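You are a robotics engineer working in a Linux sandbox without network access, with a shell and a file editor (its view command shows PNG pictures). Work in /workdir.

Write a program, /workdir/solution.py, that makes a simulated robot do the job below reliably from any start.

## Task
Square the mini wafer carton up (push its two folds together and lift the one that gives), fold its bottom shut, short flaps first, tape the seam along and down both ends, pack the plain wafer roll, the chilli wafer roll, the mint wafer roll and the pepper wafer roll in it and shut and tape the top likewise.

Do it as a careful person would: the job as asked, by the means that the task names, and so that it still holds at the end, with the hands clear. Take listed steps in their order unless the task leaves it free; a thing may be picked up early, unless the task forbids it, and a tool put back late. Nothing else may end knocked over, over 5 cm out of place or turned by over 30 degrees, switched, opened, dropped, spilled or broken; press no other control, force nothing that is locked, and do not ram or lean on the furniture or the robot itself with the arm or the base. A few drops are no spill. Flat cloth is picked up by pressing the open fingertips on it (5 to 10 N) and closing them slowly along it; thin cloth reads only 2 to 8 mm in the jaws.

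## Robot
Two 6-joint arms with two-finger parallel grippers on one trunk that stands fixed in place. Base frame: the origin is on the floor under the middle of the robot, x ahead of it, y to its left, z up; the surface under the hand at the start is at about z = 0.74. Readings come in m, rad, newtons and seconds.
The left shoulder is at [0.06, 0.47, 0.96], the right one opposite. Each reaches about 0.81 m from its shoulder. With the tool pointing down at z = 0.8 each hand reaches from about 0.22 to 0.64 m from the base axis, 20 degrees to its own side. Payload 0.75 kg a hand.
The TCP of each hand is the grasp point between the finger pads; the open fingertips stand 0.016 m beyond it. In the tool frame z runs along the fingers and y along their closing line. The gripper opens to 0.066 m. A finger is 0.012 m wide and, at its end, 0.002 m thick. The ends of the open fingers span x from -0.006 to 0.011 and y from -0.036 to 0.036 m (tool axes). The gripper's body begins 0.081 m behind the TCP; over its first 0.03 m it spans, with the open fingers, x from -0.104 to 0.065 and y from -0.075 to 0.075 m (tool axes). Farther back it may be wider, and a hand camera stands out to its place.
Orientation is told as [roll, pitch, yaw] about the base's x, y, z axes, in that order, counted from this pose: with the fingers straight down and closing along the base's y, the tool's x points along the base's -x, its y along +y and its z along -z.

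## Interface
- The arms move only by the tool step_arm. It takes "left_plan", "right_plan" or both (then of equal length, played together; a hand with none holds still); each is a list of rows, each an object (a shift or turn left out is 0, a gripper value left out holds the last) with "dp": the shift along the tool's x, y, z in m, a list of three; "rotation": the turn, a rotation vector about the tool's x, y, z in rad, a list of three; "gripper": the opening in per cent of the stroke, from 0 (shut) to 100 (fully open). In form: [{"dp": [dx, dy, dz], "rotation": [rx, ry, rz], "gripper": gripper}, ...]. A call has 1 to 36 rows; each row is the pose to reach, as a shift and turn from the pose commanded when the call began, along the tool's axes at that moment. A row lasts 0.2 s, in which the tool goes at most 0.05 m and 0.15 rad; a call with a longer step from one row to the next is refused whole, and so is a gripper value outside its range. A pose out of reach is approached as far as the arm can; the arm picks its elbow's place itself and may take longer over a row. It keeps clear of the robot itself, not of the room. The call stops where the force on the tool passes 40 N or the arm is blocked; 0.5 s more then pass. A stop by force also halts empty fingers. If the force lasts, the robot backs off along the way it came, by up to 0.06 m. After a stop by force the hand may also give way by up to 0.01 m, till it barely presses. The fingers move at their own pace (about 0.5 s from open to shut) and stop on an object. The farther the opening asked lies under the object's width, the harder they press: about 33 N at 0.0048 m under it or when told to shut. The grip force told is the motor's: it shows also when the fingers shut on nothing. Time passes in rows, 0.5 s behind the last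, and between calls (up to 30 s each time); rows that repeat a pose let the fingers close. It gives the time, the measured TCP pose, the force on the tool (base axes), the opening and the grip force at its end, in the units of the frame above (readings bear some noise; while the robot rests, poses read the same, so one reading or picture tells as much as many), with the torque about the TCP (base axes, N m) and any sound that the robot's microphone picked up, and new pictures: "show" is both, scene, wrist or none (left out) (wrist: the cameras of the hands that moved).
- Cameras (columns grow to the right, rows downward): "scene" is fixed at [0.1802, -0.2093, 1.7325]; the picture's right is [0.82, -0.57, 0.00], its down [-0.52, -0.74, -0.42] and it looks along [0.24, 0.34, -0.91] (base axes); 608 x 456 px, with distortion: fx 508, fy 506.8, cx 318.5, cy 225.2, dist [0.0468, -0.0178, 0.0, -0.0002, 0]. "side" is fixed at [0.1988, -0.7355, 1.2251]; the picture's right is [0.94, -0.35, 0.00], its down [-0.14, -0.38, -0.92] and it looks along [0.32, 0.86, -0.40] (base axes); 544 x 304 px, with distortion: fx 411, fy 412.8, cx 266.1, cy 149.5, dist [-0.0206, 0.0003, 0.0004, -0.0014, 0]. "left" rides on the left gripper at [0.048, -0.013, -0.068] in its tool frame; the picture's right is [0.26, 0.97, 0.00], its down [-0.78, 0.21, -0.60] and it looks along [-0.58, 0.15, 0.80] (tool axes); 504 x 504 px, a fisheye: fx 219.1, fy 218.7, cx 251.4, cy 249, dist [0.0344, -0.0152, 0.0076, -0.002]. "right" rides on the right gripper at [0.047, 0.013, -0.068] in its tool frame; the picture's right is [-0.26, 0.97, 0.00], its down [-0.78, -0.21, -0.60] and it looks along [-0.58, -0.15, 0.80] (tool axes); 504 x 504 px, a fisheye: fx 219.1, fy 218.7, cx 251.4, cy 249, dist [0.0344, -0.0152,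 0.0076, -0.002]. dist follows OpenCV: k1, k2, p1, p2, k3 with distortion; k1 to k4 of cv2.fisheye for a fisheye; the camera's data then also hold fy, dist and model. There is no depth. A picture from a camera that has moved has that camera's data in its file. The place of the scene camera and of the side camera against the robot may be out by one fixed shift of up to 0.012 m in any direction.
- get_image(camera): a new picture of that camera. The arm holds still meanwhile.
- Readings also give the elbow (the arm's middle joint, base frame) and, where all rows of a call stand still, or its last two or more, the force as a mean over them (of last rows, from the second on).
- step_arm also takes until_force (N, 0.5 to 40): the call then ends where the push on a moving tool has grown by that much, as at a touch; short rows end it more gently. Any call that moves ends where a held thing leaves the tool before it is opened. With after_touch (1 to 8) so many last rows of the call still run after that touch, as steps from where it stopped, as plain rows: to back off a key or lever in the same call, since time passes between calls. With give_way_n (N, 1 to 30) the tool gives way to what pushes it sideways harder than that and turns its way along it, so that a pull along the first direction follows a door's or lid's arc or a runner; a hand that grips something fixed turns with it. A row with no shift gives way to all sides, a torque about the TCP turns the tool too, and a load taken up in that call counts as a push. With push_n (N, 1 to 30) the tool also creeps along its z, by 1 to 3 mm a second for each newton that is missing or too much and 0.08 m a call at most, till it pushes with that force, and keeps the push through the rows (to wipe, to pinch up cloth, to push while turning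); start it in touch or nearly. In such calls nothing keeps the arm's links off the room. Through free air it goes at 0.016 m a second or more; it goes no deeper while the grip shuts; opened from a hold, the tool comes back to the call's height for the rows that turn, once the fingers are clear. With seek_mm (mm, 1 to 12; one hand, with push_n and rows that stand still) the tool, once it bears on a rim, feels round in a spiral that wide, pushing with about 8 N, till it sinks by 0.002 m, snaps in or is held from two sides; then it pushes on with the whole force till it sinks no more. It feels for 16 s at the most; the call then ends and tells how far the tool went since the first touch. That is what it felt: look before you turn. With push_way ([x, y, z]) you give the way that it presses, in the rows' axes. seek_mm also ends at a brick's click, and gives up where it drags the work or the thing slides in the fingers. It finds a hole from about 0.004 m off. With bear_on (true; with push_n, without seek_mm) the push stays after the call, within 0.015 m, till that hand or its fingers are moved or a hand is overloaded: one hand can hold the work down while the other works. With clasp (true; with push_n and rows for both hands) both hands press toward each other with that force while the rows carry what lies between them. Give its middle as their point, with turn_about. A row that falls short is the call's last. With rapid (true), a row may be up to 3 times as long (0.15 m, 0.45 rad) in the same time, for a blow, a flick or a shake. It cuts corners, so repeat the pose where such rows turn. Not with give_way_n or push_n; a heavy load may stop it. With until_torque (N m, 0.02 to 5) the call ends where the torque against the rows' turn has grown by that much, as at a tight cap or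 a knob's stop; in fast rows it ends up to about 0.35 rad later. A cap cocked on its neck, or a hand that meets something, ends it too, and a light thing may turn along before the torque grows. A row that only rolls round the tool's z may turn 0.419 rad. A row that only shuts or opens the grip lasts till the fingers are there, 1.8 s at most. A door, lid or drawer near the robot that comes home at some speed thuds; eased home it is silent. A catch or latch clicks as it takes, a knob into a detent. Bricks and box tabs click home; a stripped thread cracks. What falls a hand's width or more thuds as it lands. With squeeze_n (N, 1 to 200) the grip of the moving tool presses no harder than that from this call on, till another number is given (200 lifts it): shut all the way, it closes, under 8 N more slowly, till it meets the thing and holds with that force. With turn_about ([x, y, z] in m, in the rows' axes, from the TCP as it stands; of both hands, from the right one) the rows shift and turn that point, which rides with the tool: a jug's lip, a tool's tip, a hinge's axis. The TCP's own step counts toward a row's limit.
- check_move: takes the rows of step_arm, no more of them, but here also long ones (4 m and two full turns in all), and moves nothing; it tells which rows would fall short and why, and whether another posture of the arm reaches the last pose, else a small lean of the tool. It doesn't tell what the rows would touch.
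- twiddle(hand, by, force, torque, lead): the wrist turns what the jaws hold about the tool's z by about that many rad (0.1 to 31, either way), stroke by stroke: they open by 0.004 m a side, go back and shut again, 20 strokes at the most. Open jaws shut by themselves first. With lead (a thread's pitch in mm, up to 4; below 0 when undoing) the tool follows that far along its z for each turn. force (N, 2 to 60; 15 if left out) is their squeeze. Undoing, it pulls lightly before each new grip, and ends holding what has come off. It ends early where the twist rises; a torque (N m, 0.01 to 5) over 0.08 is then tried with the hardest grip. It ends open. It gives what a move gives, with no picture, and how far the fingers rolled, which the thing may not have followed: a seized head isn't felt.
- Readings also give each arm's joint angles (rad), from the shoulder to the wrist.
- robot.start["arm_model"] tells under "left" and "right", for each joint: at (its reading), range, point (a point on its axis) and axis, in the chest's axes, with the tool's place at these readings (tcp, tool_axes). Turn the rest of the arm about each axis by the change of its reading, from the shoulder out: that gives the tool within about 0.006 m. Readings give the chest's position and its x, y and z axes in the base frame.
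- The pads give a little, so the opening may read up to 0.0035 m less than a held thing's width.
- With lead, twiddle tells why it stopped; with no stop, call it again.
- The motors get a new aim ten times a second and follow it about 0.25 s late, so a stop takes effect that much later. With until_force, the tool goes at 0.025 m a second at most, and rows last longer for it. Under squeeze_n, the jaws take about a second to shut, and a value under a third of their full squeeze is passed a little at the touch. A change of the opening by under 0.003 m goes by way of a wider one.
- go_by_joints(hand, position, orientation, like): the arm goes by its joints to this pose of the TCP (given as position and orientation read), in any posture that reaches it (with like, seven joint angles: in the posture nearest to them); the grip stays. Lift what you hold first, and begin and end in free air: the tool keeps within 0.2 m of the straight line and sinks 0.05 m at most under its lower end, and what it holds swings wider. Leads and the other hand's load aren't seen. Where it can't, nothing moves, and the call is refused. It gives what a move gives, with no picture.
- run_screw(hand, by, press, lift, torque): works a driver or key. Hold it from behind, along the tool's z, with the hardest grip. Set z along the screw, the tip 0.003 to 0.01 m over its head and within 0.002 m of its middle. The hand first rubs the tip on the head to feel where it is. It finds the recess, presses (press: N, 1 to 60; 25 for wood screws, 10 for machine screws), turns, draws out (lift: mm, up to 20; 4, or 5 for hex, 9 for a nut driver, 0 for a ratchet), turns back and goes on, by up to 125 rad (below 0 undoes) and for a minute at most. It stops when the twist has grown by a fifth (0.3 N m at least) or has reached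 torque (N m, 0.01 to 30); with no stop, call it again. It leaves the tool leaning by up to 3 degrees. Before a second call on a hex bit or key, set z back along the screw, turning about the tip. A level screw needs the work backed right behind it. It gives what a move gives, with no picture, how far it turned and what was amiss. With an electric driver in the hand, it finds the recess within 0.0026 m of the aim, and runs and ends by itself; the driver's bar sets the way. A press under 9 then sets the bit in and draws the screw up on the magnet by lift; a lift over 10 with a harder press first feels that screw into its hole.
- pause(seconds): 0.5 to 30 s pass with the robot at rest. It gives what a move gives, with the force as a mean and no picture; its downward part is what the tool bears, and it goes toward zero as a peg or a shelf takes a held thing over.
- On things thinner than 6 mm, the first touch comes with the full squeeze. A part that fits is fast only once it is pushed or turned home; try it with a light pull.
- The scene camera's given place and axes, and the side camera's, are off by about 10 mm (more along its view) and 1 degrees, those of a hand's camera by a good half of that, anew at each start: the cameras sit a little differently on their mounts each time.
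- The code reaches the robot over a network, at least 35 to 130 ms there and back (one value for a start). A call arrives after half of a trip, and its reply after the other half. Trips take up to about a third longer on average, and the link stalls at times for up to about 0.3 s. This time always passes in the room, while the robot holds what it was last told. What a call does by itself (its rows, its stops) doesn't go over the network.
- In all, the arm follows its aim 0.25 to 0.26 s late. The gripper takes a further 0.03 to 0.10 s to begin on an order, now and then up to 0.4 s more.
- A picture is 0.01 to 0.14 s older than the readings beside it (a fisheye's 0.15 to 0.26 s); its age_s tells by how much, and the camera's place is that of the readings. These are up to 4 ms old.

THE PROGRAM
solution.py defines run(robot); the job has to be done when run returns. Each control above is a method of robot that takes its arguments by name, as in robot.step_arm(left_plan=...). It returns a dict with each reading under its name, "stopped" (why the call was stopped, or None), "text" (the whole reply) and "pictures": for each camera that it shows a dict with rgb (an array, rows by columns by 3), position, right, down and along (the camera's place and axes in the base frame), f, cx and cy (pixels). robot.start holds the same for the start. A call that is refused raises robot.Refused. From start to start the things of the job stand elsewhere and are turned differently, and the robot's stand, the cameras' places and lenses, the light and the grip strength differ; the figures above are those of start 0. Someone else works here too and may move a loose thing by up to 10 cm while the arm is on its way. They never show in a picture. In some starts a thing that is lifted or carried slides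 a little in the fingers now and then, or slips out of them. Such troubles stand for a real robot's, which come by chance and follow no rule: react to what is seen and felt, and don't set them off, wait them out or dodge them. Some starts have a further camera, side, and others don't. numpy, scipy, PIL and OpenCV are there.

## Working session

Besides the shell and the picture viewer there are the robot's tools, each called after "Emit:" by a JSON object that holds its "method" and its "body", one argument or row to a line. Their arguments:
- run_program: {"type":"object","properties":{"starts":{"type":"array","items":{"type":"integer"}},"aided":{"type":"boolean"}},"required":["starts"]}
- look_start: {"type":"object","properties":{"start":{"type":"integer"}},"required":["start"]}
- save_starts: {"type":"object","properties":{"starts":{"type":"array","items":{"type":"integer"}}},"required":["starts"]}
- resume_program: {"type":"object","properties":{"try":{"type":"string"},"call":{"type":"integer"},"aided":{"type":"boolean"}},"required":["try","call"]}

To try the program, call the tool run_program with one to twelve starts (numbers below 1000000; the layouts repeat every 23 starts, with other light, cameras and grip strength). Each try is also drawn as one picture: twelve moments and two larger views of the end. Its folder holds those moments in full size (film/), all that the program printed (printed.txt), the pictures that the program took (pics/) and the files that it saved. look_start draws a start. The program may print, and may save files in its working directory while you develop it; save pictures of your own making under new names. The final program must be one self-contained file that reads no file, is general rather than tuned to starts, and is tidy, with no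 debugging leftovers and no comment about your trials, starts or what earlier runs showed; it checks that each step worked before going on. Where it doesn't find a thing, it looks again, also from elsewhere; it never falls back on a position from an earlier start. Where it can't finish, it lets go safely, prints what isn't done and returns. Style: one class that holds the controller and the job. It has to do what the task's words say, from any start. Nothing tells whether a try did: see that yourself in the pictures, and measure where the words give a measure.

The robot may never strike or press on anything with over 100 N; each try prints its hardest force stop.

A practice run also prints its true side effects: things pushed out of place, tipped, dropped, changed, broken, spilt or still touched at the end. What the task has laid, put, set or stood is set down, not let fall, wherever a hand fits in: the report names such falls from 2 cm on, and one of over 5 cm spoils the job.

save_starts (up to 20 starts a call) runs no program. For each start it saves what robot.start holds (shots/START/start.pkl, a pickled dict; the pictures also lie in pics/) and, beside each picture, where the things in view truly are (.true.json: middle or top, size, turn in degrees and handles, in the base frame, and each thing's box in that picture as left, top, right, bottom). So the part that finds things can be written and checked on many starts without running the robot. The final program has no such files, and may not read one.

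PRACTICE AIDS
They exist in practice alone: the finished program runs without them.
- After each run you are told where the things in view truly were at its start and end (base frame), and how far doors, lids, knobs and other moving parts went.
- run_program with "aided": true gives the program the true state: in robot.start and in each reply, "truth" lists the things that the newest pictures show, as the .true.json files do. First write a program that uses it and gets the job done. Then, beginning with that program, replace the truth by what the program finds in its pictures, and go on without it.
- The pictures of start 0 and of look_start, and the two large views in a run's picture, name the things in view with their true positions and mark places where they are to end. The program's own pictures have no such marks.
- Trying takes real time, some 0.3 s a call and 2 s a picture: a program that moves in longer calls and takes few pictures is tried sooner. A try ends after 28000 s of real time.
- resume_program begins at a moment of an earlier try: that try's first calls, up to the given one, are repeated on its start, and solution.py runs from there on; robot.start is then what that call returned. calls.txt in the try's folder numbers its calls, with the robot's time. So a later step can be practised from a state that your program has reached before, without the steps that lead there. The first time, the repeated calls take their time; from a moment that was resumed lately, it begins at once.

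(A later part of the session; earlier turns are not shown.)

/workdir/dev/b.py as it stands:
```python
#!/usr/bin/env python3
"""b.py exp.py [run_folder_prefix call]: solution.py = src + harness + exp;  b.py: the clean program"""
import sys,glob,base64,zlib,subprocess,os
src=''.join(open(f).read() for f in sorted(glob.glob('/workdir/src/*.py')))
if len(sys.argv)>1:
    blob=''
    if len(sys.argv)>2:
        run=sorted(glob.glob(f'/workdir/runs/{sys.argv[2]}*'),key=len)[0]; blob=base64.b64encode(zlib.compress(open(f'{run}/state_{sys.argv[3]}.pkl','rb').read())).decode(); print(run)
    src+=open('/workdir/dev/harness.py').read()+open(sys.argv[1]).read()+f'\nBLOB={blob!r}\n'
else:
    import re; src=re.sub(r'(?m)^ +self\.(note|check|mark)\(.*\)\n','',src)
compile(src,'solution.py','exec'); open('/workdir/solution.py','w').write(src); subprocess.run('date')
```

Emit:
{"method": "resume_program", "body": {
  "try": "130_start230",
  "call": 297
}}

```text
start 230: the program ran to its end; ended at 741 s after 72 calls; force stops 0; side effects: none; picture: runs/140_start230/film.png
truly, at the start (base frame, m): mini wafer carton middle [0.469, 0.064, 0.742], turned -104.0 degrees; plain wafer roll middle [0.23, 0.271, 0.765], turned -89.0 degrees; mini wafer carton inside top [0.435, 0.072, 0.816], turned -104.0 degrees; chilli wafer roll middle [0.305, 0.28, 0.765], turned -93.0 degrees; mint wafer roll middle [0.423, 0.352, 0.765], turned -86.0 degrees; pepper wafer roll middle [0.518, 0.318, 0.765], turned -118.0 degrees; mini wafer carton back bottom flap middle [0.358, -0.058, 0.751], turned to 0.0 degrees (shut 90.0, open 0.0); mini wafer carton front bottom flap middle [0.393, 0.083, 0.742], turned to 0.0 degrees (shut 90.0, open 0.0); mini wafer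 carton right bottom flap middle [0.35, -0.105, 0.744], turned to -0.0 degrees (shut 90.0, open 0.0); mini wafer carton left bottom flap middle [0.409, 0.128, 0.748], turned to 0.0 degrees (shut 90.0, open 0.0); mini wafer carton back wall middle [0.433, -0.077, 0.751], turned to 178.0 degrees (shut 90.0, open 0.0); mini wafer carton left wall middle [0.48, 0.11, 0.748], turned to 2.0 degrees (shut 90.0, open 0.0); mini wafer carton back top flap middle [0.508, -0.096, 0.751], turned to 0.0 degrees (shut 90.0, open 0.0); mini wafer carton front top flap middle [0.544, 0.044, 0.742], turned to 0.0 degrees (shut 90.0, open 0.0); mini wafer carton left top flap middle [0.552, 0.092, 0.748], turned to 0.0 degrees (shut 90.0, open 0.0); red tape gun middle [0.384, -0.326, 0.769], turned 10.0 degrees
truly, at the end (base frame, m): mini wafer carton middle [0.45, 0.015, 0.782], turned -90.0 degrees; plain wafer roll middle [0.378, 0.071, 0.772], turned 2.0 degrees; mini wafer carton inside top [0.376, 0.016, 0.748], turned -90.0 degrees; chilli wafer roll middle [0.306, 0.28, 0.765], turned -93.0 degrees; mint wafer roll middle [0.423, 0.352, 0.765], turned -86.0 degrees; pepper wafer roll middle [0.518, 0.318, 0.765], turned -118.0 degrees; mini wafer carton front top flap middle [0.451, 0.015, 0.86], turned to -0.2 degrees (shut 90.0, open 0.0); mini wafer carton back top flap middle [0.302, 0.014, 0.86], turned to 0.5 degrees (shut 90.0, open 0.0); mini wafer carton right top flap middle [0.375, -0.107, 0.856], turned to -0.0 degrees (shut 90.0, open 0.0); mini wafer carton left top flap middle [0.377, 0.136, 0.856], turned to 0.0 degrees (shut 90.0, open 0.0); mini wafer carton back wall middle [0.302, 0.014, 0.782], turned to 91.0 degrees (shut 90.0, open 0.0); mini wafer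 carton front bottom flap middle [0.413, 0.015, 0.742], turned to 90.1 degrees (shut 90.0, open 0.0); mini wafer carton right wall middle [0.375, -0.107, 0.782], turned to 89.0 degrees (shut 90.0, open 0.0); mini wafer carton left wall middle [0.377, 0.136, 0.782], turned to 89.0 degrees (shut 90.0, open 0.0); mini wafer carton back bottom flap middle [0.339, 0.014, 0.742], turned to 90.1 degrees (shut 90.0, open 0.0); mini wafer carton right bottom flap middle [0.375, -0.07, 0.746], turned to 89.8 degrees (shut 90.0, open 0.0)
truly, parts that move: mini wafer carton back bottom flap turns from 90 (shut) to 0 (open) degrees: 0 at the start, 0 to 90.1 on the way, 90.1 at the end; mini wafer carton front bottom flap turns from 90 (shut) to 0 (open) degrees: 0 at the start, 0 to 90.1 on the way, 90.1 at the end; mini wafer carton right bottom flap turns from 90 (shut) to 0 (open) degrees: -0 at the start, -0 to 89.8 on the way, 89.8 at the end; mini wafer carton left bottom flap turns from 90 (shut) to 0 (open) degrees: 0 at the start, 0 to 89.8 on the way, 89.8 at the end; mini wafer carton back wall turns from 90 (shut) to 0 (open) degrees: 178 at the start, 91 to 178 on the way, 91 at the end; mini wafer carton left wall turns from 90 (shut) to 0 (open) degrees: 2 at the start, 2 to 89 on the way, 89 at the end; mini wafer carton back top flap turns from 90 (shut) to 0 (open) degrees: 0 at the start, 0 to 0.5 on the way, 0.5 at the end; mini wafer carton front top flap turns from 90 (shut) to 0 (open) degrees: 0 at the start, -0.2 to 0.4 on the way, -0.2 at the end
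   fit_gun 0
   fit_gun 0
   fit_gun 0.992 0.297 -0.362 9.928 0
   packed
   filled 0.745 0.194 0.233
   standing 0.616 0.207 0.228 0.783 144.939 31 [0.44, 0.45, 0.43, 0.45, 0.49, 0.62, 0.61, 0.46, 0.45, 0.46, 0.47, 0.45]
   grasp (1, 20, -30) -0.002 0.036 -0.022 0.026
   grasp (1, 20, -15) -0.001 0.042 -0.021 -inf
   grasp (1, 20, 0) 0.008 0.040 -0.012 0.103
   grasp (1, 20, 15) 0.018 0.038 -0.002 0.253
   grasp (1, 20, 30) 0.027 0.036 0.007 0.402
   grasp (1, 0, -30) -0.004 0.044 -0.024 0.067
   grasp (1, 0, -15) -0.004 0.057 -0.024 0.020
   grasp (1, 0, 0) -0.002 0.055 -0.022 0.282
   grasp (1, 0, 15) 0.008 0.044 -0.012 0.544
   grasp (1, 0, 30) 0.019 0.060 -0.001 0.557
   grasp (1, 35, -30) -0.004 0.030 -0.024 0.014
   grasp (1, 35, -15) 0.003 0.037 -0.017 -inf
   grasp (1, 35, 0) 0.008 0.033 -0.012 0.051
   grasp (1, 35, 15) 0.015 0.032 -0.005 0.164
   grasp (1, 35, 30) 0.023 0.014 0.003 0.266
   grasp (-1, 35, -30) -0.022 0.072 -0.042 -inf
   grasp (-1, 35, -15) -0.022 0.081 -0.042 0.140
   grasp (-1, 35, 0) -0.022 0.082 -0.042 0.308
   grasp (-1, 35, 15) -0.022 0.073 -0.042 0.419
   grasp (-1, 35, 30) -0.022 0.066 -0.042 0.547
   chosen (1, 20, 30)
#35 lay_over |l 195,233,781 e=1,-0,1 F=1,-1,1 g=66/0 
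#36 lay_over |l 195,233,781 e=-0,1,-0 F=0,0,2 g=49/10 
#37 lay_over |l 216,230,908 e=1,-1,1 F=-0,-0,-4 g=49/9 
#40 return_roll |l 280,473,751 e=0,0,1 F=-1,-1,8 g=48/10 
#41 let_go |l 280,473,750 e=-0,0,1 F=-1,0,1 g=66/0 
#42 return_roll |l 282,474,901 e=2,1,2 F=1,1,-3 g=66/0 
   filled 0.390 0.270 0.444
   roll 0.278 0.462 88.636 0.024 1.000 0
#53 take_roll |l 279,489,758 e=0,-1,-0 F=0,-0,2 g=66/0 
#54 take_roll |l 279,489,757 e=0,-0,-1 F=0,-0,2 g=49/10 
   sits plain 0.661 0.049
#56 take_roll |l 279,489,938 e=0,-1,0 F=0,-0,-2 g=48/10 
   berth 0.060 1
   approach 0.003 0.855
   sits plain 0.788 0.048
#60 lay_roll |l 402,77,766 e=0,-1,3 F=-1,2,6 g=48/10 
   sits plain 0.739 0.048
#62 let_go |l 402,77,766 e=0,-1,3 F=-1,3,8 g=58/0 
#63 lay_roll |l 401,65,808 e=-1,-1,-0 F=1,0,-2 g=58/0 
#64 lay_roll |l 400,16,934 e=-2,-0,-1 F=-2,5,-1 g=58/0 
   packed 0.061
{'plain': 0.06087940486949559}
```

```bash
cd /workdir && python dev/b.py && python dev/lint.py; sed -n '/def lay_over/,/def return_roll/p' solution.py; grep -n "note(\|self.mark(\|self.check(" solution.py
```

```text
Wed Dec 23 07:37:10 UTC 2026
undefined attrs set()
unused {'return_roll', 'work', '__init__'}
undefined names set()
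never read {None, '_'}
  unused in fold_row {'self'}
  unused in clasp_row {'self'}
  unused in berth_row {'hand'}
  unused in row {'hand'}
  global? top self
long [] 1909 lines
    def lay_over(self, name, roll):
        """Take a roll that stands on its end from above, and lay it down where there is most room. If the deck keeps
        the hand from getting round it, only draw it away from the deck."""
        middle, axes = self.roll_frame(roll)

        def hand(along, lean):
            return frame(along * sin(lean) - Z * cos(lean), -along)

        def rows(grasp):
            tool = hand(heading(roll['yaw'] + grasp[2]) * grasp[0], grasp[1])
            return [(middle + axes[:, 2] * 0.015 - tool[:, 2] * back, tool, STROKE) for back in (0.12, 0.06, 0)]

        def merit(grasp):
            low = rows(grasp)[-1]
            _, deck, leaflet, _, box = self.clearance('left', low)
            room = min(deck - 0.02, leaflet, box, self.room(hand_outline(low), but=name), 0.025)
            return room + 0.02 * min(self.leeway('left', rows(grasp)), 0.45) - 0.0001 * abs(grasp[2])

        def space(spot):
            return min(self.room(slab(spot, X * 0.03, Y * 0.05, 0 * Z), but=name), 0.06) - 0.1 * abs(spot[0] - 0.38)

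        grasps = [(*way, swing) for way in ((1, 20), (1, 0), (1, 35), (-1, 35)) for swing in range(-30, 31, 15)]
        grasp = next((way for way in sorted(grasps, key=merit, reverse=True) if self.allowed('left', rows(way))), None)
        if not grasp:
            raise RuntimeError(f'the {name} roll stands out of reach')
        spot = max((np.array([x, y, TABLE + ROLL_RADIUS]) for x in np.arange(0.28, 0.5, 0.02) for y in (0.38, 0.45)),
                   key=space)
        self.travel({'left': rows(grasp)[0]})
        with contextlib.suppress(RuntimeError):
            self.move({'left': rows(grasp)[1:]}, 0.01, hold=2, until_force=12)
        self.grip('left', 0, squeeze_n=12)
        position, tool = self.aim['left']
        if not 0.04 < self.gap('left') < 0.056 or distance(self.pose('left'), (position, tool))[0] > 0.012:
            self.take_over('left')
            with contextlib.suppress(RuntimeError):
                self.shift({'left': X * np.clip(DECK + 0.11 - middle[0], 0, 0.07)}, speed=0.008)
            self.let_go('left', STROKE)
            self.shift({'left': Z * 0.1})
            return
        self.load['left'] = slab(middle - position, *(axes * [ROLL_RADIUS, ROLL_RADIUS, 0.052]).T) @ tool
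        self.put_down['left'] = 'return_roll', (spot, hand(Y, grasp[0] * roll['lean'] + grasp[1] - 40))
        self.rolls[name] = spot, 90
        self.shift({'left': Z * 0.07 - tool[:, 2] * 0.06})
        self.set_down('left')

    def see_roll(self, name):
        """Look for a roll from several sides, and lay it down if it stands on its end."""
        for _ in range(4):
            near = self.rolls[name][0]
            shots = [shot for view, _ in itertools.islice(self.views('left', near, ()), 4) for shot in view]
            roll = self.fit_standing_roll(shots, name, near)
            if not roll:
                return self.find_roll(name, near, shots)
            self.rolls[name] = np.array([roll['x'], roll['y'], TABLE + ROLL_RADIUS]), roll['yaw']
            self.lay_over(name, roll)
        raise RuntimeError(f'the {name} roll stays on its end')

    def take_roll(self, name):
        for attempt in range(4):
            if attempt or self.tried[name]:
                self.see_roll(name)
            grasp, last = self.roll_grasp(name), self.rolls[name]
            self.travel({'left': self.roll_row(last[0], *grasp, 0.1, STROKE)})
            found = self.fit_roll([self.snap('left')], name, last[0])
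            middle, yaw = self.rolls[name] = found or last
            along, tilt = heading(yaw) * np.sign(heading(yaw) @ grasp[0]), grasp[1]
            off = distance(self.aim['left'], self.roll_row(middle, along, tilt, 0.1))
            if found and off[0] < 0.012 and off[1] < 0.15:
                break
        else:
            raise RuntimeError(f'the {name} roll does not stay in its place')
        self.tried[name].append(grasp)
        rows = [self.roll_row(middle, along, tilt, up) for up in (0.05, 0)]
        with contextlib.suppress(RuntimeError):
            self.move({'left': rows}, 0.01, hold=2, until_force=12)
        if self.pose('left')[0][2] > rows[-1][0][2] + 0.006:
            raise RuntimeError(f'the hand does not get down round the {name} roll')
        self.grip('left', 0, squeeze_n=12)
        position, axes = self.aim['left']
        self.load['left'] = slab(middle - position, along * 0.052, np.cross(along, Z) * ROLL_RADIUS,
                                 Z * ROLL_RADIUS) @ axes
        if not self.roll_sits(name):
            self.let_go('left', STROKE)
            raise RuntimeError(f'the {name} roll is not well between the fingers')
        self.put_down['left'] = 'return_roll', (position, axes)
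        self.shift({'left': Z * 0.18})

    def return_roll(self, pose):
```

```bash
cd /workdir && cp solution.py dev/solution_141.py && rm -rf /tmp/src_141 && cp -r src /tmp/src_141 && python -c "import ast;ast.parse(open('solution.py').read())"
```

```text
(no output)
```

Emit:
{"method": "run_program", "body": {
  "starts": [230,253,254,255,256,257,258,259,262,265,268,271]
}}

```text
start 230: the program ran to its end; ended at 936 s after 471 calls; force stops 0; side effects: none; picture: runs/141_start230/film.png
truly, at the start (base frame, m): mini wafer carton middle [0.469, 0.064, 0.742], turned -104.0 degrees; plain wafer roll middle [0.23, 0.271, 0.765], turned -89.0 degrees; mini wafer carton inside top [0.435, 0.072, 0.816], turned -104.0 degrees; chilli wafer roll middle [0.305, 0.28, 0.765], turned -93.0 degrees; mint wafer roll middle [0.423, 0.352, 0.765], turned -86.0 degrees; pepper wafer roll middle [0.518, 0.318, 0.765], turned -118.0 degrees; mini wafer carton back bottom flap middle [0.358, -0.058, 0.751], turned to 0.0 degrees (shut 90.0, open 0.0); mini wafer carton front bottom flap middle [0.393, 0.083, 0.742], turned to 0.0 degrees (shut 90.0, open 0.0); mini wafer carton right bottom flap middle [0.35, -0.105, 0.744], turned to -0.0 degrees (shut 90.0, open 0.0); mini wafer carton left bottom flap middle [0.409, 0.128, 0.748], turned to 0.0 degrees (shut 90.0, open 0.0); mini wafer carton back wall middle [0.433, -0.077, 0.751], turned to 178.0 degrees (shut 90.0, open 0.0); mini wafer carton left wall middle [0.48, 0.11, 0.748], turned to 2.0 degrees (shut 90.0, open 0.0); mini wafer carton back top flap middle [0.508, -0.096, 0.751], turned to 0.0 degrees (shut 90.0, open 0.0); mini wafer carton front top flap middle [0.544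, 0.044, 0.742], turned to 0.0 degrees (shut 90.0, open 0.0); mini wafer carton left top flap middle [0.552, 0.092, 0.748], turned to 0.0 degrees (shut 90.0, open 0.0); red tape gun middle [0.384, -0.326, 0.769], turned 10.0 degrees
truly, at the end (base frame, m): mini wafer carton middle [0.456, -0.035, 0.782], turned -89.0 degrees; plain wafer roll middle [0.371, 0.047, 0.772], turned 4.0 degrees; mini wafer carton inside top [0.382, -0.036, 0.748], turned -89.0 degrees; chilli wafer roll middle [0.385, -0.133, 0.772], turned -178.0 degrees; mint wafer roll middle [0.377, -0.004, 0.769], turned -177.0 degrees; pepper wafer roll middle [0.383, -0.07, 0.769], turned -178.0 degrees; red tape gun middle [0.392, -0.329, 0.769], turned 10.0 degrees; mini wafer carton right wall middle [0.383, -0.16, 0.782], turned to 88.1 degrees (shut 90.0, open 0.0); mini wafer carton right top flap middle [0.381, -0.123, 0.819], turned to 89.9 degrees (shut 90.0, open 0.0); mini wafer carton right bottom flap middle [0.381, -0.123, 0.745], turned to 89.7 degrees (shut 90.0, open 0.0); mini wafer carton left wall middle [0.38, 0.084, 0.782], turned to 88.1 degrees (shut 90.0, open 0.0); mini wafer carton back top flap middle [0.344, -0.041, 0.823], turned to 90.0 degrees (shut 90.0, open 0.0); mini wafer carton left top flap middle [0.382, 0.047, 0.819], turned to 89.9 degrees (shut 90.0, open 0.0)
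truly, parts that move: mini wafer carton back bottom flap turns from 90 (shut) to 0 (open) degrees: 0 at the start, 0 to 90.3 on the way, 90 at the end; mini wafer carton front bottom flap turns from 90 (shut) to 0 (open) degrees: 0 at the start, 0 to 90.3 on the way, 90 at the end; mini wafer carton right bottom flap turns from 90 (shut) to 0 (open) degrees: -0 at the start, -0 to 106.5 on the way, 89.7 at the end; mini wafer carton left bottom flap turns from 90 (shut) to 0 (open) degrees: 0 at the start, 0 to 107.1 on the way, 89.7 at the end; mini wafer carton back wall turns from 90 (shut) to 0 (open) degrees: 178 at the start, 45 to 178 on the way, 91.9 at the end; mini wafer carton left wall turns from 90 (shut) to 0 (open) degrees: 2 at the start, 2 to 135 on the way, 88.1 at the end; mini wafer carton back top flap turns from 90 (shut) to 0 (open) degrees: 0 at the start, -1.9 to 90.3 on the way, 90 at the end; mini wafer carton front top flap turns from 90 (shut) to 0 (open) degrees: 0 at the start, -1 to 90.3 on the way, 90.3 at the end
Trouble while trying to tape the bottom: the right arm finds no free way.
Trouble while trying to pack the plain roll: the hand does not get down round the plain roll.
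The carton is packed and taped.

start 253: the program ran to its end; ended at 961 s after 477 calls; force stops 0; side effects: none; picture: runs/141_start253/film.png
truly, at the start (base frame, m): mini wafer carton middle [0.469, 0.064, 0.742], turned -104.0 degrees; plain wafer roll middle [0.23, 0.271, 0.765], turned -89.0 degrees; mini wafer carton inside top [0.435, 0.072, 0.816], turned -104.0 degrees; chilli wafer roll middle [0.305, 0.28, 0.765], turned -93.0 degrees; mint wafer roll middle [0.423, 0.352, 0.765], turned -86.0 degrees; pepper wafer roll middle [0.518, 0.318, 0.765], turned -118.0 degrees; mini wafer carton back bottom flap middle [0.358, -0.058, 0.751], turned to 0.0 degrees (shut 90.0, open 0.0); mini wafer carton right bottom flap middle [0.35, -0.105, 0.744], turned to -0.0 degrees (shut 90.0, open 0.0); mini wafer carton front bottom flap middle [0.393, 0.083, 0.742], turned to 0.0 degrees (shut 90.0, open 0.0); mini wafer carton back wall middle [0.433, -0.077, 0.751], turned to 178.0 degrees (shut 90.0, open 0.0); mini wafer carton right wall middle [0.421, -0.123, 0.744], turned to 2.0 degrees (shut 90.0, open 0.0); mini wafer carton left bottom flap middle [0.409, 0.128, 0.748], turned to 0.0 degrees (shut 90.0, open 0.0); mini wafer carton left wall middle [0.48, 0.11, 0.748], turned to 2.0 degrees (shut 90.0, open 0.0); mini wafer carton back top flap middle [0.508, -0.096, 0.751], turned to 0.0 degrees (shut 90.0, open 0.0); mini wafer carton right top flap middle [0.492, -0.141, 0.744], turned to -0.0 degrees (shut 90.0, open 0.0); mini wafer carton front top flap middle [0.544, 0.044, 0.742], turned to 0.0 degrees (shut 90.0, open 0.0)
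truly, at the end (base frame, m): mini wafer carton middle [0.461, -0.036, 0.782], turned -90.0 degrees; mini wafer carton inside top [0.387, -0.036, 0.748], turned -90.0 degrees; chilli wafer roll middle [0.389, -0.133, 0.772], turned -178.0 degrees; mint wafer roll middle [0.383, -0.008, 0.769], turned -177.0 degrees; pepper wafer roll middle [0.385, -0.068, 0.769], turned -179.0 degrees; red tape gun middle [0.389, -0.326, 0.769], turned 10.0 degrees; mini wafer carton right wall middle [0.387, -0.16, 0.782], turned to 87.6 degrees (shut 90.0, open 0.0); mini wafer carton right top flap middle [0.385, -0.123, 0.819], turned to 89.9 degrees (shut 90.0, open 0.0); mini wafer carton right bottom flap middle [0.385, -0.123, 0.745], turned to 89.7 degrees (shut 90.0, open 0.0); mini wafer carton left wall middle [0.388, 0.083, 0.782], turned to 87.6 degrees (shut 90.0, open 0.0); mini wafer carton back top flap middle [0.35, -0.041, 0.823], turned to 90.0 degrees (shut 90.0, open 0.0); mini wafer carton left top flap middle [0.389, 0.046, 0.819], turned to 89.9 degrees (shut 90.0, open 0.0)
truly, parts that move: mini wafer carton back bottom flap turns from 90 (shut) to 0 (open) degrees: 0 at the start, -1.3 to 90.3 on the way, 90 at the end; mini wafer carton right bottom flap turns from 90 (shut) to 0 (open) degrees: -0 at the start, -0 to 106.1 on the way, 89.7 at the end; mini wafer carton front bottom flap turns from 90 (shut) to 0 (open) degrees: 0 at the start, -0.9 to 90.3 on the way, 90 at the end; mini wafer carton back wall turns from 90 (shut) to 0 (open) degrees: 178 at the start, 45 to 178 on the way, 92.4 at the end; mini wafer carton right wall turns from 90 (shut) to 0 (open) degrees: 2 at the start, 2 to 135 on the way, 87.6 at the end; mini wafer carton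 left bottom flap turns from 90 (shut) to 0 (open) degrees: 0 at the start, 0 to 106.7 on the way, 89.7 at the end; mini wafer carton left wall turns from 90 (shut) to 0 (open) degrees: 2 at the start, 2 to 135 on the way, 87.6 at the end; mini wafer carton back top flap turns from 90 (shut) to 0 (open) degrees: 0 at the start, -1.7 to 90.3 on the way, 90 at the end
Trouble while trying to tape the bottom: the right arm finds no free way.
Trouble while trying to pack the plain roll: the hand does not get down round the plain roll.
The carton is packed and taped.

start 254: the program ran to its end; ended at 1060 s after 532 calls; force stops 0; side effects: none; picture: runs/141_start254/film.png
truly, at the start (base frame, m): mini wafer carton middle [0.432, 0.033, 0.742], turned -88.0 degrees; plain wafer roll middle [0.285, 0.288, 0.765], turned -98.0 degrees; mini wafer carton inside top [0.398, 0.031, 0.816], turned -88.0 degrees; chilli wafer roll middle [0.394, 0.282, 0.765], turned -91.0 degrees; mint wafer roll middle [0.472, 0.322, 0.765], turned -102.0 degrees; pepper wafer roll middle [0.559, 0.294, 0.765], turned -103.0 degrees; mini wafer carton front bottom flap middle [0.355, 0.03, 0.742], turned to 0.0 degrees (shut 90.0, open 0.0); mini wafer carton left bottom flap middle [0.357, 0.077, 0.748], turned to 0.0 degrees (shut 90.0, open 0.0); mini wafer carton back bottom flap middle [0.36, -0.115, 0.751], turned to 0.0 degrees (shut 90.0, open 0.0); mini wafer carton left wall middle [0.431, 0.08, 0.748], turned to 2.0 degrees (shut 90.0, open 0.0); mini wafer carton back wall middle [0.438, -0.112, 0.751], turned to 178.0 degrees (shut 90.0, open 0.0); mini wafer carton right bottom flap middle [0.366, -0.163, 0.744], turned to -0.0 degrees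 (shut 90.0, open 0.0); mini wafer carton right wall middle [0.44, -0.16, 0.744], turned to 2.0 degrees (shut 90.0, open 0.0); mini wafer carton front top flap middle [0.51, 0.035, 0.742], turned to 0.0 degrees (shut 90.0, open 0.0); mini wafer carton left top flap middle [0.504, 0.083, 0.748], turned to 0.0 degrees (shut 90.0, open 0.0); mini wafer carton back top flap middle [0.515, -0.109, 0.751], turned to 0.0 degrees (shut 90.0, open 0.0)
truly, at the end (base frame, m): mini wafer carton middle [0.456, -0.036, 0.782], turned -88.0 degrees; plain wafer roll middle [0.379, 0.055, 0.772], turned -177.0 degrees; mini wafer carton inside top [0.382, -0.039, 0.748], turned -88.0 degrees; chilli wafer roll middle [0.389, -0.134, 0.772], turned -178.0 degrees; mint wafer roll middle [0.38, -0.005, 0.769], turned -178.0 degrees; pepper wafer roll middle [0.387, -0.069, 0.769], turned -177.0 degrees; red tape gun middle [0.437, -0.329, 0.769], turned 9.0 degrees; mini wafer carton right wall middle [0.387, -0.161, 0.782], turned to 89.9 degrees (shut 90.0, open 0.0); mini wafer carton right top flap middle [0.385, -0.124, 0.819], turned to 89.9 degrees (shut 90.0, open 0.0); mini wafer carton right bottom flap middle [0.385, -0.124, 0.745], turned to 89.7 degrees (shut 90.0, open 0.0); mini wafer carton left wall middle [0.377, 0.083, 0.782], turned to 89.9 degrees (shut 90.0, open 0.0); mini wafer carton back top flap middle [0.345, -0.041, 0.823], turned to 90.0 degrees (shut 90.0, open 0.0); mini wafer carton left top flap middle [0.379, 0.046, 0.819], turned to 89.9 degrees (shut 90.0, open 0.0)
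truly, parts that move: mini wafer carton front bottom flap turns from 90 (shut) to 0 (open) degrees: 0 at the start, 0 to 90.3 on the way, 90 at the end; mini wafer carton left bottom flap turns from 90 (shut) to 0 (open) degrees: 0 at the start, 0 to 107.2 on the way, 89.7 at the end; mini wafer carton back bottom flap turns from 90 (shut) to 0 (open) degrees: 0 at the start, 0 to 90.3 on the way, 90 at the end; mini wafer carton left wall turns from 90 (shut) to 0 (open) degrees: 2 at the start, 2 to 135 on the way, 89.9 at the end; mini wafer carton back wall turns from 90 (shut) to 0 (open) degrees: 178 at the start, 45 to 178 on the way, 90.1 at the end; mini wafer carton right bottom flap turns from 90 (shut) to 0 (open) degrees: -0 at the start, -0 to 106.3 on the way, 89.7 at the end; mini wafer carton right wall turns from 90 (shut) to 0 (open) degrees: 2 at the start, 2 to 135 on the way, 89.9 at the end; mini wafer carton front top flap turns from 90 (shut) to 0 (open) degrees: 0 at the start, -0.5 to 90.3 on the way, 90.3 at the end
Trouble while trying to tape the bottom: stopped in row 15 (right hand): the held thing left the tool; the commanded pose is now the measured one.
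Trouble while trying to tape the bottom: stopped in row 8 (right hand): the held thing left the tool; the commanded pose is now the measured one.
Trouble while trying to pack the mint roll: stopped in row 8 (left hand): the held thing left the tool; the commanded pose is now the measured one.
Trouble while trying to fold the long top flaps: stopped in row 14 (right hand): the held thing left the tool; the commanded pose is now the measured one.
The carton is packed and taped.

start 255: the program ran to its end; ended at 864 s after 413 calls; force stops 0; side effects: none; picture: runs/141_start255/film.png
truly, at the start (base frame, m): mini wafer carton middle [0.383, 0.056, 0.742], turned -93.0 degrees; plain wafer roll middle [0.294, 0.248, 0.765], turned -81.0 degrees; mini wafer carton inside top [0.348, 0.058, 0.816], turned -93.0 degrees; chilli wafer roll middle [0.374, 0.277, 0.765], turned -94.0 degrees; mint wafer roll middle [0.474, 0.311, 0.765], turned -102.0 degrees; pepper wafer roll middle [0.571, 0.319, 0.765], turned -104.0 degrees; mini wafer carton front bottom flap middle [0.305, 0.06, 0.742], turned to 0.0 degrees (shut 90.0, open 0.0); mini wafer carton left bottom flap middle [0.311, 0.107, 0.748], turned to 0.0 degrees (shut 90.0, open 0.0); mini wafer carton back bottom flap middle [0.299, -0.085, 0.751], turned to 0.0 degrees (shut 90.0, open 0.0); mini wafer carton left wall middle [0.385, 0.104, 0.748], turned to 2.0 degrees (shut 90.0, open 0.0); mini wafer carton back wall middle [0.376, -0.089, 0.751], turned to 178.0 degrees (shut 90.0, open 0.0); mini wafer carton right bottom flap middle [0.3, -0.133, 0.744], turned to -0.0 degrees (shut 90.0, open 0.0); mini wafer carton right wall middle [0.374, -0.137, 0.744], turned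 to 2.0 degrees (shut 90.0, open 0.0); mini wafer carton front top flap middle [0.46, 0.052, 0.742], turned to 0.0 degrees (shut 90.0, open 0.0); mini wafer carton left top flap middle [0.459, 0.1, 0.748], turned to 0.0 degrees (shut 90.0, open 0.0); mini wafer carton back top flap middle [0.454, -0.092, 0.751], turned to 0.0 degrees (shut 90.0, open 0.0)
truly, at the end (base frame, m): mini wafer carton middle [0.459, -0.035, 0.782], turned -90.0 degrees; plain wafer roll middle [0.385, 0.056, 0.772], turned -178.0 degrees; mini wafer carton inside top [0.385, -0.035, 0.748], turned -90.0 degrees; chilli wafer roll middle [0.393, -0.131, 0.772], turned -178.0 degrees; mint wafer roll middle [0.387, -0.008, 0.769], turned -177.0 degrees; pepper wafer roll middle [0.391, -0.063, 0.769], turned -1.0 degrees; red tape gun middle [0.44, -0.381, 0.769], turned 6.0 degrees; mini wafer carton right wall middle [0.385, -0.159, 0.782], turned to 88.6 degrees (shut 90.0, open 0.0); mini wafer carton right top flap middle [0.384, -0.122, 0.819], turned to 89.9 degrees (shut 90.0, open 0.0); mini wafer carton right bottom flap middle [0.384, -0.122, 0.745], turned to 89.7 degrees (shut 90.0, open 0.0); mini wafer carton left wall middle [0.384, 0.085, 0.782], turned to 88.6 degrees (shut 90.0, open 0.0); mini wafer carton left top flap middle [0.385, 0.048, 0.819], turned to 89.9 degrees (shut 90.0, open 0.0); mini wafer carton back top flap middle [0.347, -0.039, 0.823], turned to 90.0 degrees (shut 90.0, open 0.0)
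truly, parts that move: mini wafer carton front bottom flap turns from 90 (shut) to 0 (open) degrees: 0 at the start, -1.4 to 90.3 on the way, 90 at the end; mini wafer carton left bottom flap turns from 90 (shut) to 0 (open) degrees: 0 at the start, 0 to 107.1 on the way, 89.7 at the end; mini wafer carton back bottom flap turns from 90 (shut) to 0 (open) degrees: 0 at the start, -1.5 to 90.3 on the way, 90 at the end; mini wafer carton left wall turns from 90 (shut) to 0 (open) degrees: 2 at the start, 2 to 135 on the way, 88.6 at the end; mini wafer carton back wall turns from 90 (shut) to 0 (open) degrees: 178 at the start, 45 to 178 on the way, 91.4 at the end; mini wafer carton right bottom flap turns from 90 (shut) to 0 (open) degrees: -0 at the start, -0 to 106.3 on the way, 89.7 at the end; mini wafer carton right wall turns from 90 (shut) to 0 (open) degrees: 2 at the start, 2 to 135 on the way, 88.6 at the end; mini wafer carton front top flap turns from 90 (shut) to 0 (open) degrees: 0 at the start, -1.6 to 90.3 on the way, 90.3 at the end
The carton is packed and taped.

start 256: the program ran to its end; ended at 1122 s after 545 calls; force stops 0; side effects: none; picture: runs/141_start256/film.png
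truly, at the start (base frame, m): plain wafer roll middle [0.289, 0.295, 0.765], turned -76.0 degrees; mini wafer carton inside top [0.447, 0.059, 0.816], turned -95.0 degrees; chilli wafer roll middle [0.374, 0.261, 0.765], turned -87.0 degrees; mint wafer roll middle [0.463, 0.295, 0.765], turned -96.0 degrees; pepper wafer roll middle [0.549, 0.288, 0.765], turned -95.0 degrees; mini wafer carton back bottom flap middle [0.391, -0.082, 0.751], turned to 0.0 degrees (shut 90.0, open 0.0); mini wafer carton front bottom flap middle [0.404, 0.062, 0.742], turned to 0.0 degrees (shut 90.0, open 0.0); mini wafer carton left bottom flap middle [0.412, 0.109, 0.748], turned to 0.0 degrees (shut 90.0, open 0.0); mini wafer carton right bottom flap middle [0.391, -0.13, 0.744], turned to -0.0 degrees (shut 90.0, open 0.0); mini wafer carton back wall middle [0.468, -0.089, 0.751], turned to 178.0 degrees (shut 90.0, open 0.0); mini wafer carton left wall middle [0.485, 0.103, 0.748], turned to 2.0 degrees (shut 90.0, open 0.0); mini wafer carton right wall middle [0.464, -0.136, 0.744], turned to 2.0 degrees (shut 90.0, open 0.0); mini wafer carton back top flap middle [0.545, -0.096, 0.751], turned to 0.0 degrees (shut 90.0, open 0.0); mini wafer carton front top flap middle [0.558, 0.049, 0.742], turned to 0.0 degrees (shut 90.0, open 0.0); mini wafer carton left top flap middle [0.559, 0.096, 0.748], turned to 0.0 degrees (shut 90.0, open 0.0); mini wafer carton right top flap middle [0.537, -0.143, 0.744], turned to -0.0 degrees (shut 90.0, open 0.0)
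truly, at the end (base frame, m): mini wafer carton middle [0.45, -0.034, 0.782], turned -89.0 degrees; plain wafer roll middle [0.375, 0.056, 0.772], turned -176.0 degrees; mini wafer carton inside top [0.376, -0.034, 0.748], turned -89.0 degrees; chilli wafer roll middle [0.384, -0.13, 0.772], turned -178.0 degrees; mint wafer roll middle [0.375, 0.0, 0.769], turned -178.0 degrees; pepper wafer roll middle [0.378, -0.067, 0.769], turned -171.0 degrees; red tape gun middle [0.458, -0.391, 0.769], turned -2.0 degrees; mini wafer carton right wall middle [0.377, -0.158, 0.782], turned to 88.4 degrees (shut 90.0, open 0.0); mini wafer carton right top flap middle [0.376, -0.121, 0.819], turned to 90.0 degrees (shut 90.0, open 0.0); mini wafer carton right bottom flap middle [0.376, -0.121, 0.745], turned to 89.7 degrees (shut 90.0, open 0.0); mini wafer carton left wall middle [0.375, 0.085, 0.782], turned to 88.4 degrees (shut 90.0, open 0.0); mini wafer carton left top flap middle [0.376, 0.049, 0.819], turned to 90.0 degrees (shut 90.0, open 0.0); mini wafer carton back top flap middle [0.339, -0.039, 0.823], turned to 90.0 degrees (shut 90.0, open 0.0)
truly, parts that move: mini wafer carton back bottom flap turns from 90 (shut) to 0 (open) degrees: 0 at the start, 0 to 90.3 on the way, 90 at the end; mini wafer carton front bottom flap turns from 90 (shut) to 0 (open) degrees: 0 at the start, 0 to 90.3 on the way, 90 at the end; mini wafer carton left bottom flap turns from 90 (shut) to 0 (open) degrees: 0 at the start, 0 to 107 on the way, 89.7 at the end; mini wafer carton right bottom flap turns from 90 (shut) to 0 (open) degrees: -0 at the start, -0 to 106.2 on the way, 89.7 at the end; mini wafer carton back wall turns from 90 (shut) to 0 (open) degrees: 178 at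 the start, 45 to 178 on the way, 91.6 at the end; mini wafer carton left wall turns from 90 (shut) to 0 (open) degrees: 2 at the start, 2 to 135 on the way, 88.4 at the end; mini wafer carton right wall turns from 90 (shut) to 0 (open) degrees: 2 at the start, 2 to 135 on the way, 88.4 at the end; mini wafer carton back top flap turns from 90 (shut) to 0 (open) degrees: 0 at the start, -2.2 to 90.3 on the way, 90 at the end
Trouble while trying to tape the bottom: stopped in row 8 (right hand): the held thing left the tool; the commanded pose is now the measured one.
The carton is packed and taped.

start 257: the program ran to its end; ended at 945 s after 440 calls; force stops 0; side effects: none; picture: runs/141_start257/film.png
truly, at the start (base frame, m): mini wafer carton middle [0.409, 0.062, 0.742], turned -86.0 degrees; plain wafer roll middle [0.289, 0.249, 0.765], turned -86.0 degrees; mini wafer carton inside top [0.374, 0.06, 0.816], turned -86.0 degrees; chilli wafer roll middle [0.374, 0.285, 0.765], turned -81.0 degrees; mint wafer roll middle [0.456, 0.307, 0.765], turned -95.0 degrees; pepper wafer roll middle [0.575, 0.256, 0.765], turned -118.0 degrees; mini wafer carton back bottom flap middle [0.341, -0.088, 0.751], turned to 0.0 degrees (shut 90.0, open 0.0); mini wafer carton front bottom flap middle [0.331, 0.057, 0.742], turned to 0.0 degrees (shut 90.0, open 0.0); mini wafer carton left bottom flap middle [0.332, 0.105, 0.748], turned to 0.0 degrees (shut 90.0, open 0.0); mini wafer carton back wall middle [0.418, -0.083, 0.751], turned to 178.0 degrees (shut 90.0, open 0.0); mini wafer carton left wall middle [0.406, 0.109, 0.748], turned to 2.0 degrees (shut 90.0, open 0.0); mini wafer carton back top flap middle [0.496, -0.078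, 0.751], turned to 0.0 degrees (shut 90.0, open 0.0); mini wafer carton front top flap middle [0.486, 0.067, 0.742], turned to 0.0 degrees (shut 90.0, open 0.0); mini wafer carton left top flap middle [0.479, 0.114, 0.748], turned to 0.0 degrees (shut 90.0, open 0.0)
truly, at the end (base frame, m): mini wafer carton middle [0.453, -0.036, 0.782], turned -89.0 degrees; plain wafer roll middle [0.375, 0.055, 0.772], turned -178.0 degrees; mini wafer carton inside top [0.379, -0.038, 0.748], turned -89.0 degrees; chilli wafer roll middle [0.384, -0.132, 0.772], turned 180.0 degrees; mint wafer roll middle [0.379, -0.074, 0.769], turned -178.0 degrees; pepper wafer roll middle [0.384, -0.01, 0.769], turned -178.0 degrees; red tape gun middle [0.442, -0.387, 0.769], turned -1.0 degrees; mini wafer carton right wall middle [0.382, -0.161, 0.782], turned to 89.4 degrees (shut 90.0, open 0.0); mini wafer carton right top flap middle [0.381, -0.124, 0.819], turned to 89.9 degrees (shut 90.0, open 0.0); mini wafer carton left wall middle [0.375, 0.083, 0.782], turned to 89.4 degrees (shut 90.0, open 0.0); mini wafer carton left top flap middle [0.377, 0.046, 0.819], turned to 89.9 degrees (shut 90.0, open 0.0); mini wafer carton back top flap middle [0.341, -0.041, 0.823], turned to 90.0 degrees (shut 90.0, open 0.0)
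truly, parts that move: mini wafer carton back bottom flap turns from 90 (shut) to 0 (open) degrees: 0 at the start, 0 to 90.3 on the way, 90 at the end; mini wafer carton front bottom flap turns from 90 (shut) to 0 (open) degrees: 0 at the start, 0 to 90.3 on the way, 90 at the end; mini wafer carton left bottom flap turns from 90 (shut) to 0 (open) degrees: 0 at the start, 0 to 107 on the way, 89.7 at the end; mini wafer carton back wall turns from 90 (shut) to 0 (open) degrees: 178 at the start, 45 to 178 on the way, 90.6 at the end; mini wafer carton left wall turns from 90 (shut) to 0 (open) degrees: 2 at the start, 2 to 135 on the way, 89.4 at the end; mini wafer carton back top flap turns from 90 (shut) to 0 (open) degrees: 0 at the start, -1.8 to 90.3 on the way, 90 at the end; mini wafer carton front top flap turns from 90 (shut) to 0 (open) degrees: 0 at the start, -0.9 to 90.3 on the way, 90.3 at the end; mini wafer carton left top flap turns from 90 (shut) to 0 (open) degrees: 0 at the start, 0 to 106.8 on the way, 89.9 at the end
Trouble while trying to fold the long top flaps: stopped in row 14 (right hand): the held thing left the tool; the commanded pose is now the measured one.
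The carton is packed and taped.

start 258: the program ran to its end; ended at 1061 s after 517 calls; force stops 4, the hardest at 40 N; side effects: none; picture: runs/141_start258/film.png
truly, at the start (base frame, m): mini wafer carton middle [0.28, 0.056, 0.742], turned -79.0 degrees; plain wafer roll middle [0.25, 0.296, 0.765], turned -82.0 degrees; mini wafer carton inside top [0.246, 0.049, 0.816], turned -79.0 degrees; chilli wafer roll middle [0.336, 0.269, 0.765], turned -85.0 degrees; mint wafer roll middle [0.425, 0.275, 0.765], turned -80.0 degrees; pepper wafer roll middle [0.524, 0.305, 0.765], turned -82.0 degrees; mini wafer carton back wall middle [0.308, -0.087, 0.751], turned to 178.0 degrees (shut 90.0, open 0.0); mini wafer carton left wall middle [0.27, 0.102, 0.748], turned to 2.0 degrees (shut 90.0, open 0.0); mini wafer carton front top flap middle [0.356, 0.071, 0.742], turned to 0.0 degrees (shut 90.0, open 0.0); mini wafer carton front bottom flap middle [0.204, 0.04, 0.742], turned to 0.0 degrees (shut 90.0, open 0.0); mini wafer carton back top flap middle [0.385, -0.071, 0.751], turned to 0.0 degrees (shut 90.0, open 0.0); mini wafer carton back bottom flap middle [0.232, -0.102, 0.751], turned to 0.0 degrees (shut 90.0, open 0.0); mini wafer carton left top flap middle [0.343, 0.117, 0.748], turned to 0.0 degrees (shut 90.0, open 0.0); mini wafer carton left bottom flap middle [0.198, 0.088, 0.748], turned to 0.0 degrees (shut 90.0, open 0.0); red tape gun middle [0.384, -0.376, 0.769], turned 10.0 degrees
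truly, at the end (base frame, m): mini wafer carton middle [0.45, -0.03, 0.782], turned -87.0 degrees; plain wafer roll middle [0.37, 0.057, 0.772], turned -173.0 degrees; mini wafer carton inside top [0.375, -0.033, 0.748], turned -87.0 degrees; chilli wafer roll middle [0.383, -0.128, 0.772], turned -177.0 degrees; mint wafer roll middle [0.374, 0.003, 0.769], turned 3.0 degrees; pepper wafer roll middle [0.381, -0.06, 0.769], turned -176.0 degrees; red tape gun middle [0.389, -0.378, 0.769], turned 5.0 degrees; mini wafer carton right wall middle [0.381, -0.155, 0.782], turned to 89.8 degrees (shut 90.0, open 0.0); mini wafer carton right top flap middle [0.379, -0.118, 0.819], turned to 89.9 degrees (shut 90.0, open 0.0); mini wafer carton left wall middle [0.37, 0.088, 0.782], turned to 89.8 degrees (shut 90.0, open 0.0); mini wafer carton back top flap middle [0.338, -0.035, 0.823], turned to 90.1 degrees (shut 90.0, open 0.0); mini wafer carton left top flap middle [0.372, 0.051, 0.819], turned to 89.9 degrees (shut 90.0, open 0.0)
truly, parts that move: mini wafer carton back wall turns from 90 (shut) to 0 (open) degrees: 178 at the start, 45 to 178 on the way, 90.2 at the end; mini wafer carton left wall turns from 90 (shut) to 0 (open) degrees: 2 at the start, 2 to 135 on the way, 89.8 at the end; mini wafer carton front top flap turns from 90 (shut) to 0 (open) degrees: 0 at the start, -0.9 to 90.3 on the way, 90.3 at the end; mini wafer carton front bottom flap turns from 90 (shut) to 0 (open) degrees: 0 at the start, 0 to 90.3 on the way, 90 at the end; mini wafer carton back top flap turns from 90 (shut) to 0 (open) degrees: 0 at the start, -2.8 to 90.3 on the way, 90.1 at the end; mini wafer carton back bottom flap turns from 90 (shut) to 0 (open) degrees: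 0 at the start, 0 to 90.3 on the way, 90 at the end; mini wafer carton left top flap turns from 90 (shut) to 0 (open) degrees: 0 at the start, 0 to 107.2 on the way, 89.9 at the end; mini wafer carton left bottom flap turns from 90 (shut) to 0 (open) degrees: 0 at the start, 0 to 107.3 on the way, 89.7 at the end
Trouble while trying to fold the long bottom flaps: stopped in row 15 (right hand): the held thing left the tool; the commanded pose is now the measured one.
Trouble while trying to pack the mint roll: the mint roll is not well between the fingers.
Trouble while trying to fold the long top flaps: stopped in row 14 (right hand): the held thing left the tool; the commanded pose is now the measured one.
Trouble while trying to tape the top: stopped in row 20 (right hand): the force on the tool passed its limit at 40 N (the readings are from after the stop); the commanded pose is now the measured one.
Trouble while trying to tape the top: stopped in row 20 (right hand): the force on the tool passed its limit at 40 N (the readings are from after the stop); the commanded pose is now the measured one.
Trouble while trying to tape the top: stopped in row 20 (right hand): the force on the tool passed its limit at 40 N (the readings are from after the stop); the commanded pose is now the measured one.
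Trouble while trying to tape the top: stopped in row 20 (right hand): the force on the tool passed its limit at 40 N (the readings are from after the stop); the commanded pose is now the measured one.
The carton is packed and taped.

start 259: the program ran to its end; ended at 870 s after 422 calls; force stops 0; side effects: none; picture: runs/141_start259/film.png
truly, at the start (base frame, m): mini wafer carton middle [0.478, 0.049, 0.742], turned -107.0 degrees; plain wafer roll middle [0.341, 0.245, 0.765], turned -95.0 degrees; mini wafer carton inside top [0.445, 0.059, 0.816], turned -107.0 degrees; chilli wafer roll middle [0.451, 0.276, 0.765], turned -87.0 degrees; mint wafer roll middle [0.522, 0.27, 0.765], turned -89.0 degrees; pepper wafer roll middle [0.626, 0.236, 0.765], turned -108.0 degrees; mini wafer carton back bottom flap middle [0.361, -0.066, 0.751], turned to 0.0 degrees (shut 90.0, open 0.0); mini wafer carton right bottom flap middle [0.351, -0.113, 0.744], turned to -0.0 degrees (shut 90.0, open 0.0); mini wafer carton back wall middle [0.435, -0.089, 0.751], turned to 178.0 degrees (shut 90.0, open 0.0); mini wafer carton front bottom flap middle [0.404, 0.072, 0.742], turned to 0.0 degrees (shut 90.0, open 0.0); mini wafer carton back top flap middle [0.509, -0.112, 0.751], turned to 0.0 degrees (shut 90.0, open 0.0); mini wafer carton left bottom flap middle [0.422, 0.116, 0.748], turned to 0.0 degrees (shut 90.0, open 0.0); mini wafer carton left wall middle [0.492, 0.095, 0.748], turned to 2.0 degrees (shut 90.0, open 0.0); mini wafer carton front top flap middle [0.552, 0.026, 0.742], turned to 0.0 degrees (shut 90.0, open 0.0); mini wafer carton left top flap middle [0.563, 0.073, 0.748], turned to 0.0 degrees (shut 90.0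, open 0.0); red tape gun middle [0.484, -0.376, 0.769], turned 10.0 degrees
truly, at the end (base frame, m): mini wafer carton middle [0.455, -0.035, 0.782], turned -89.0 degrees; plain wafer roll middle [0.381, 0.054, 0.772], turned -176.0 degrees; mini wafer carton inside top [0.381, -0.036, 0.748], turned -89.0 degrees; chilli wafer roll middle [0.388, -0.132, 0.772], turned -178.0 degrees; mint wafer roll middle [0.381, -0.002, 0.769], turned -178.0 degrees; pepper wafer roll middle [0.384, -0.07, 0.769], turned -177.0 degrees; red tape gun middle [0.495, -0.393, 0.769], turned -1.0 degrees; mini wafer carton right wall middle [0.383, -0.159, 0.782], turned to 88.8 degrees (shut 90.0, open 0.0); mini wafer carton right top flap middle [0.382, -0.122, 0.819], turned to 89.9 degrees (shut 90.0, open 0.0); mini wafer carton right bottom flap middle [0.382, -0.122, 0.745], turned to 89.7 degrees (shut 90.0, open 0.0); mini wafer carton left wall middle [0.379, 0.084, 0.782], turned to 88.8 degrees (shut 90.0, open 0.0); mini wafer carton back top flap middle [0.344, -0.04, 0.823], turned to 89.9 degrees (shut 90.0, open 0.0); mini wafer carton left top flap middle [0.38, 0.047, 0.819], turned to 89.9 degrees (shut 90.0, open 0.0)
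truly, parts that move: mini wafer carton back bottom flap turns from 90 (shut) to 0 (open) degrees: 0 at the start, 0 to 90.3 on the way, 90 at the end; mini wafer carton right bottom flap turns from 90 (shut) to 0 (open) degrees: -0 at the start, -0 to 106.3 on the way, 89.7 at the end; mini wafer carton back wall turns from 90 (shut) to 0 (open) degrees: 178 at the start, 45 to 178 on the way, 91.2 at the end; mini wafer carton front bottom flap turns from 90 (shut) to 0 (open) degrees: 0 at the start, 0 to 90.3 on the way, 90 at the end; mini wafer carton back top flap turns from 90 (shut) to 0 (open) degrees: 0 at the start, -2.1 to 90.3 on the way, 89.9 at the end; mini wafer carton left bottom flap turns from 90 (shut) to 0 (open) degrees: 0 at the start, 0 to 107 on the way, 89.7 at the end; mini wafer carton left wall turns from 90 (shut) to 0 (open) degrees: 2 at the start, 2 to 135 on the way, 88.8 at the end; mini wafer carton front top flap turns from 90 (shut) to 0 (open) degrees: 0 at the start, -2 to 90.3 on the way, 90.3 at the end
The carton is packed and taped.

start 262: the program ran to its end; ended at 887 s after 427 calls; force stops 0; side effects: none; picture: runs/141_start262/film.png
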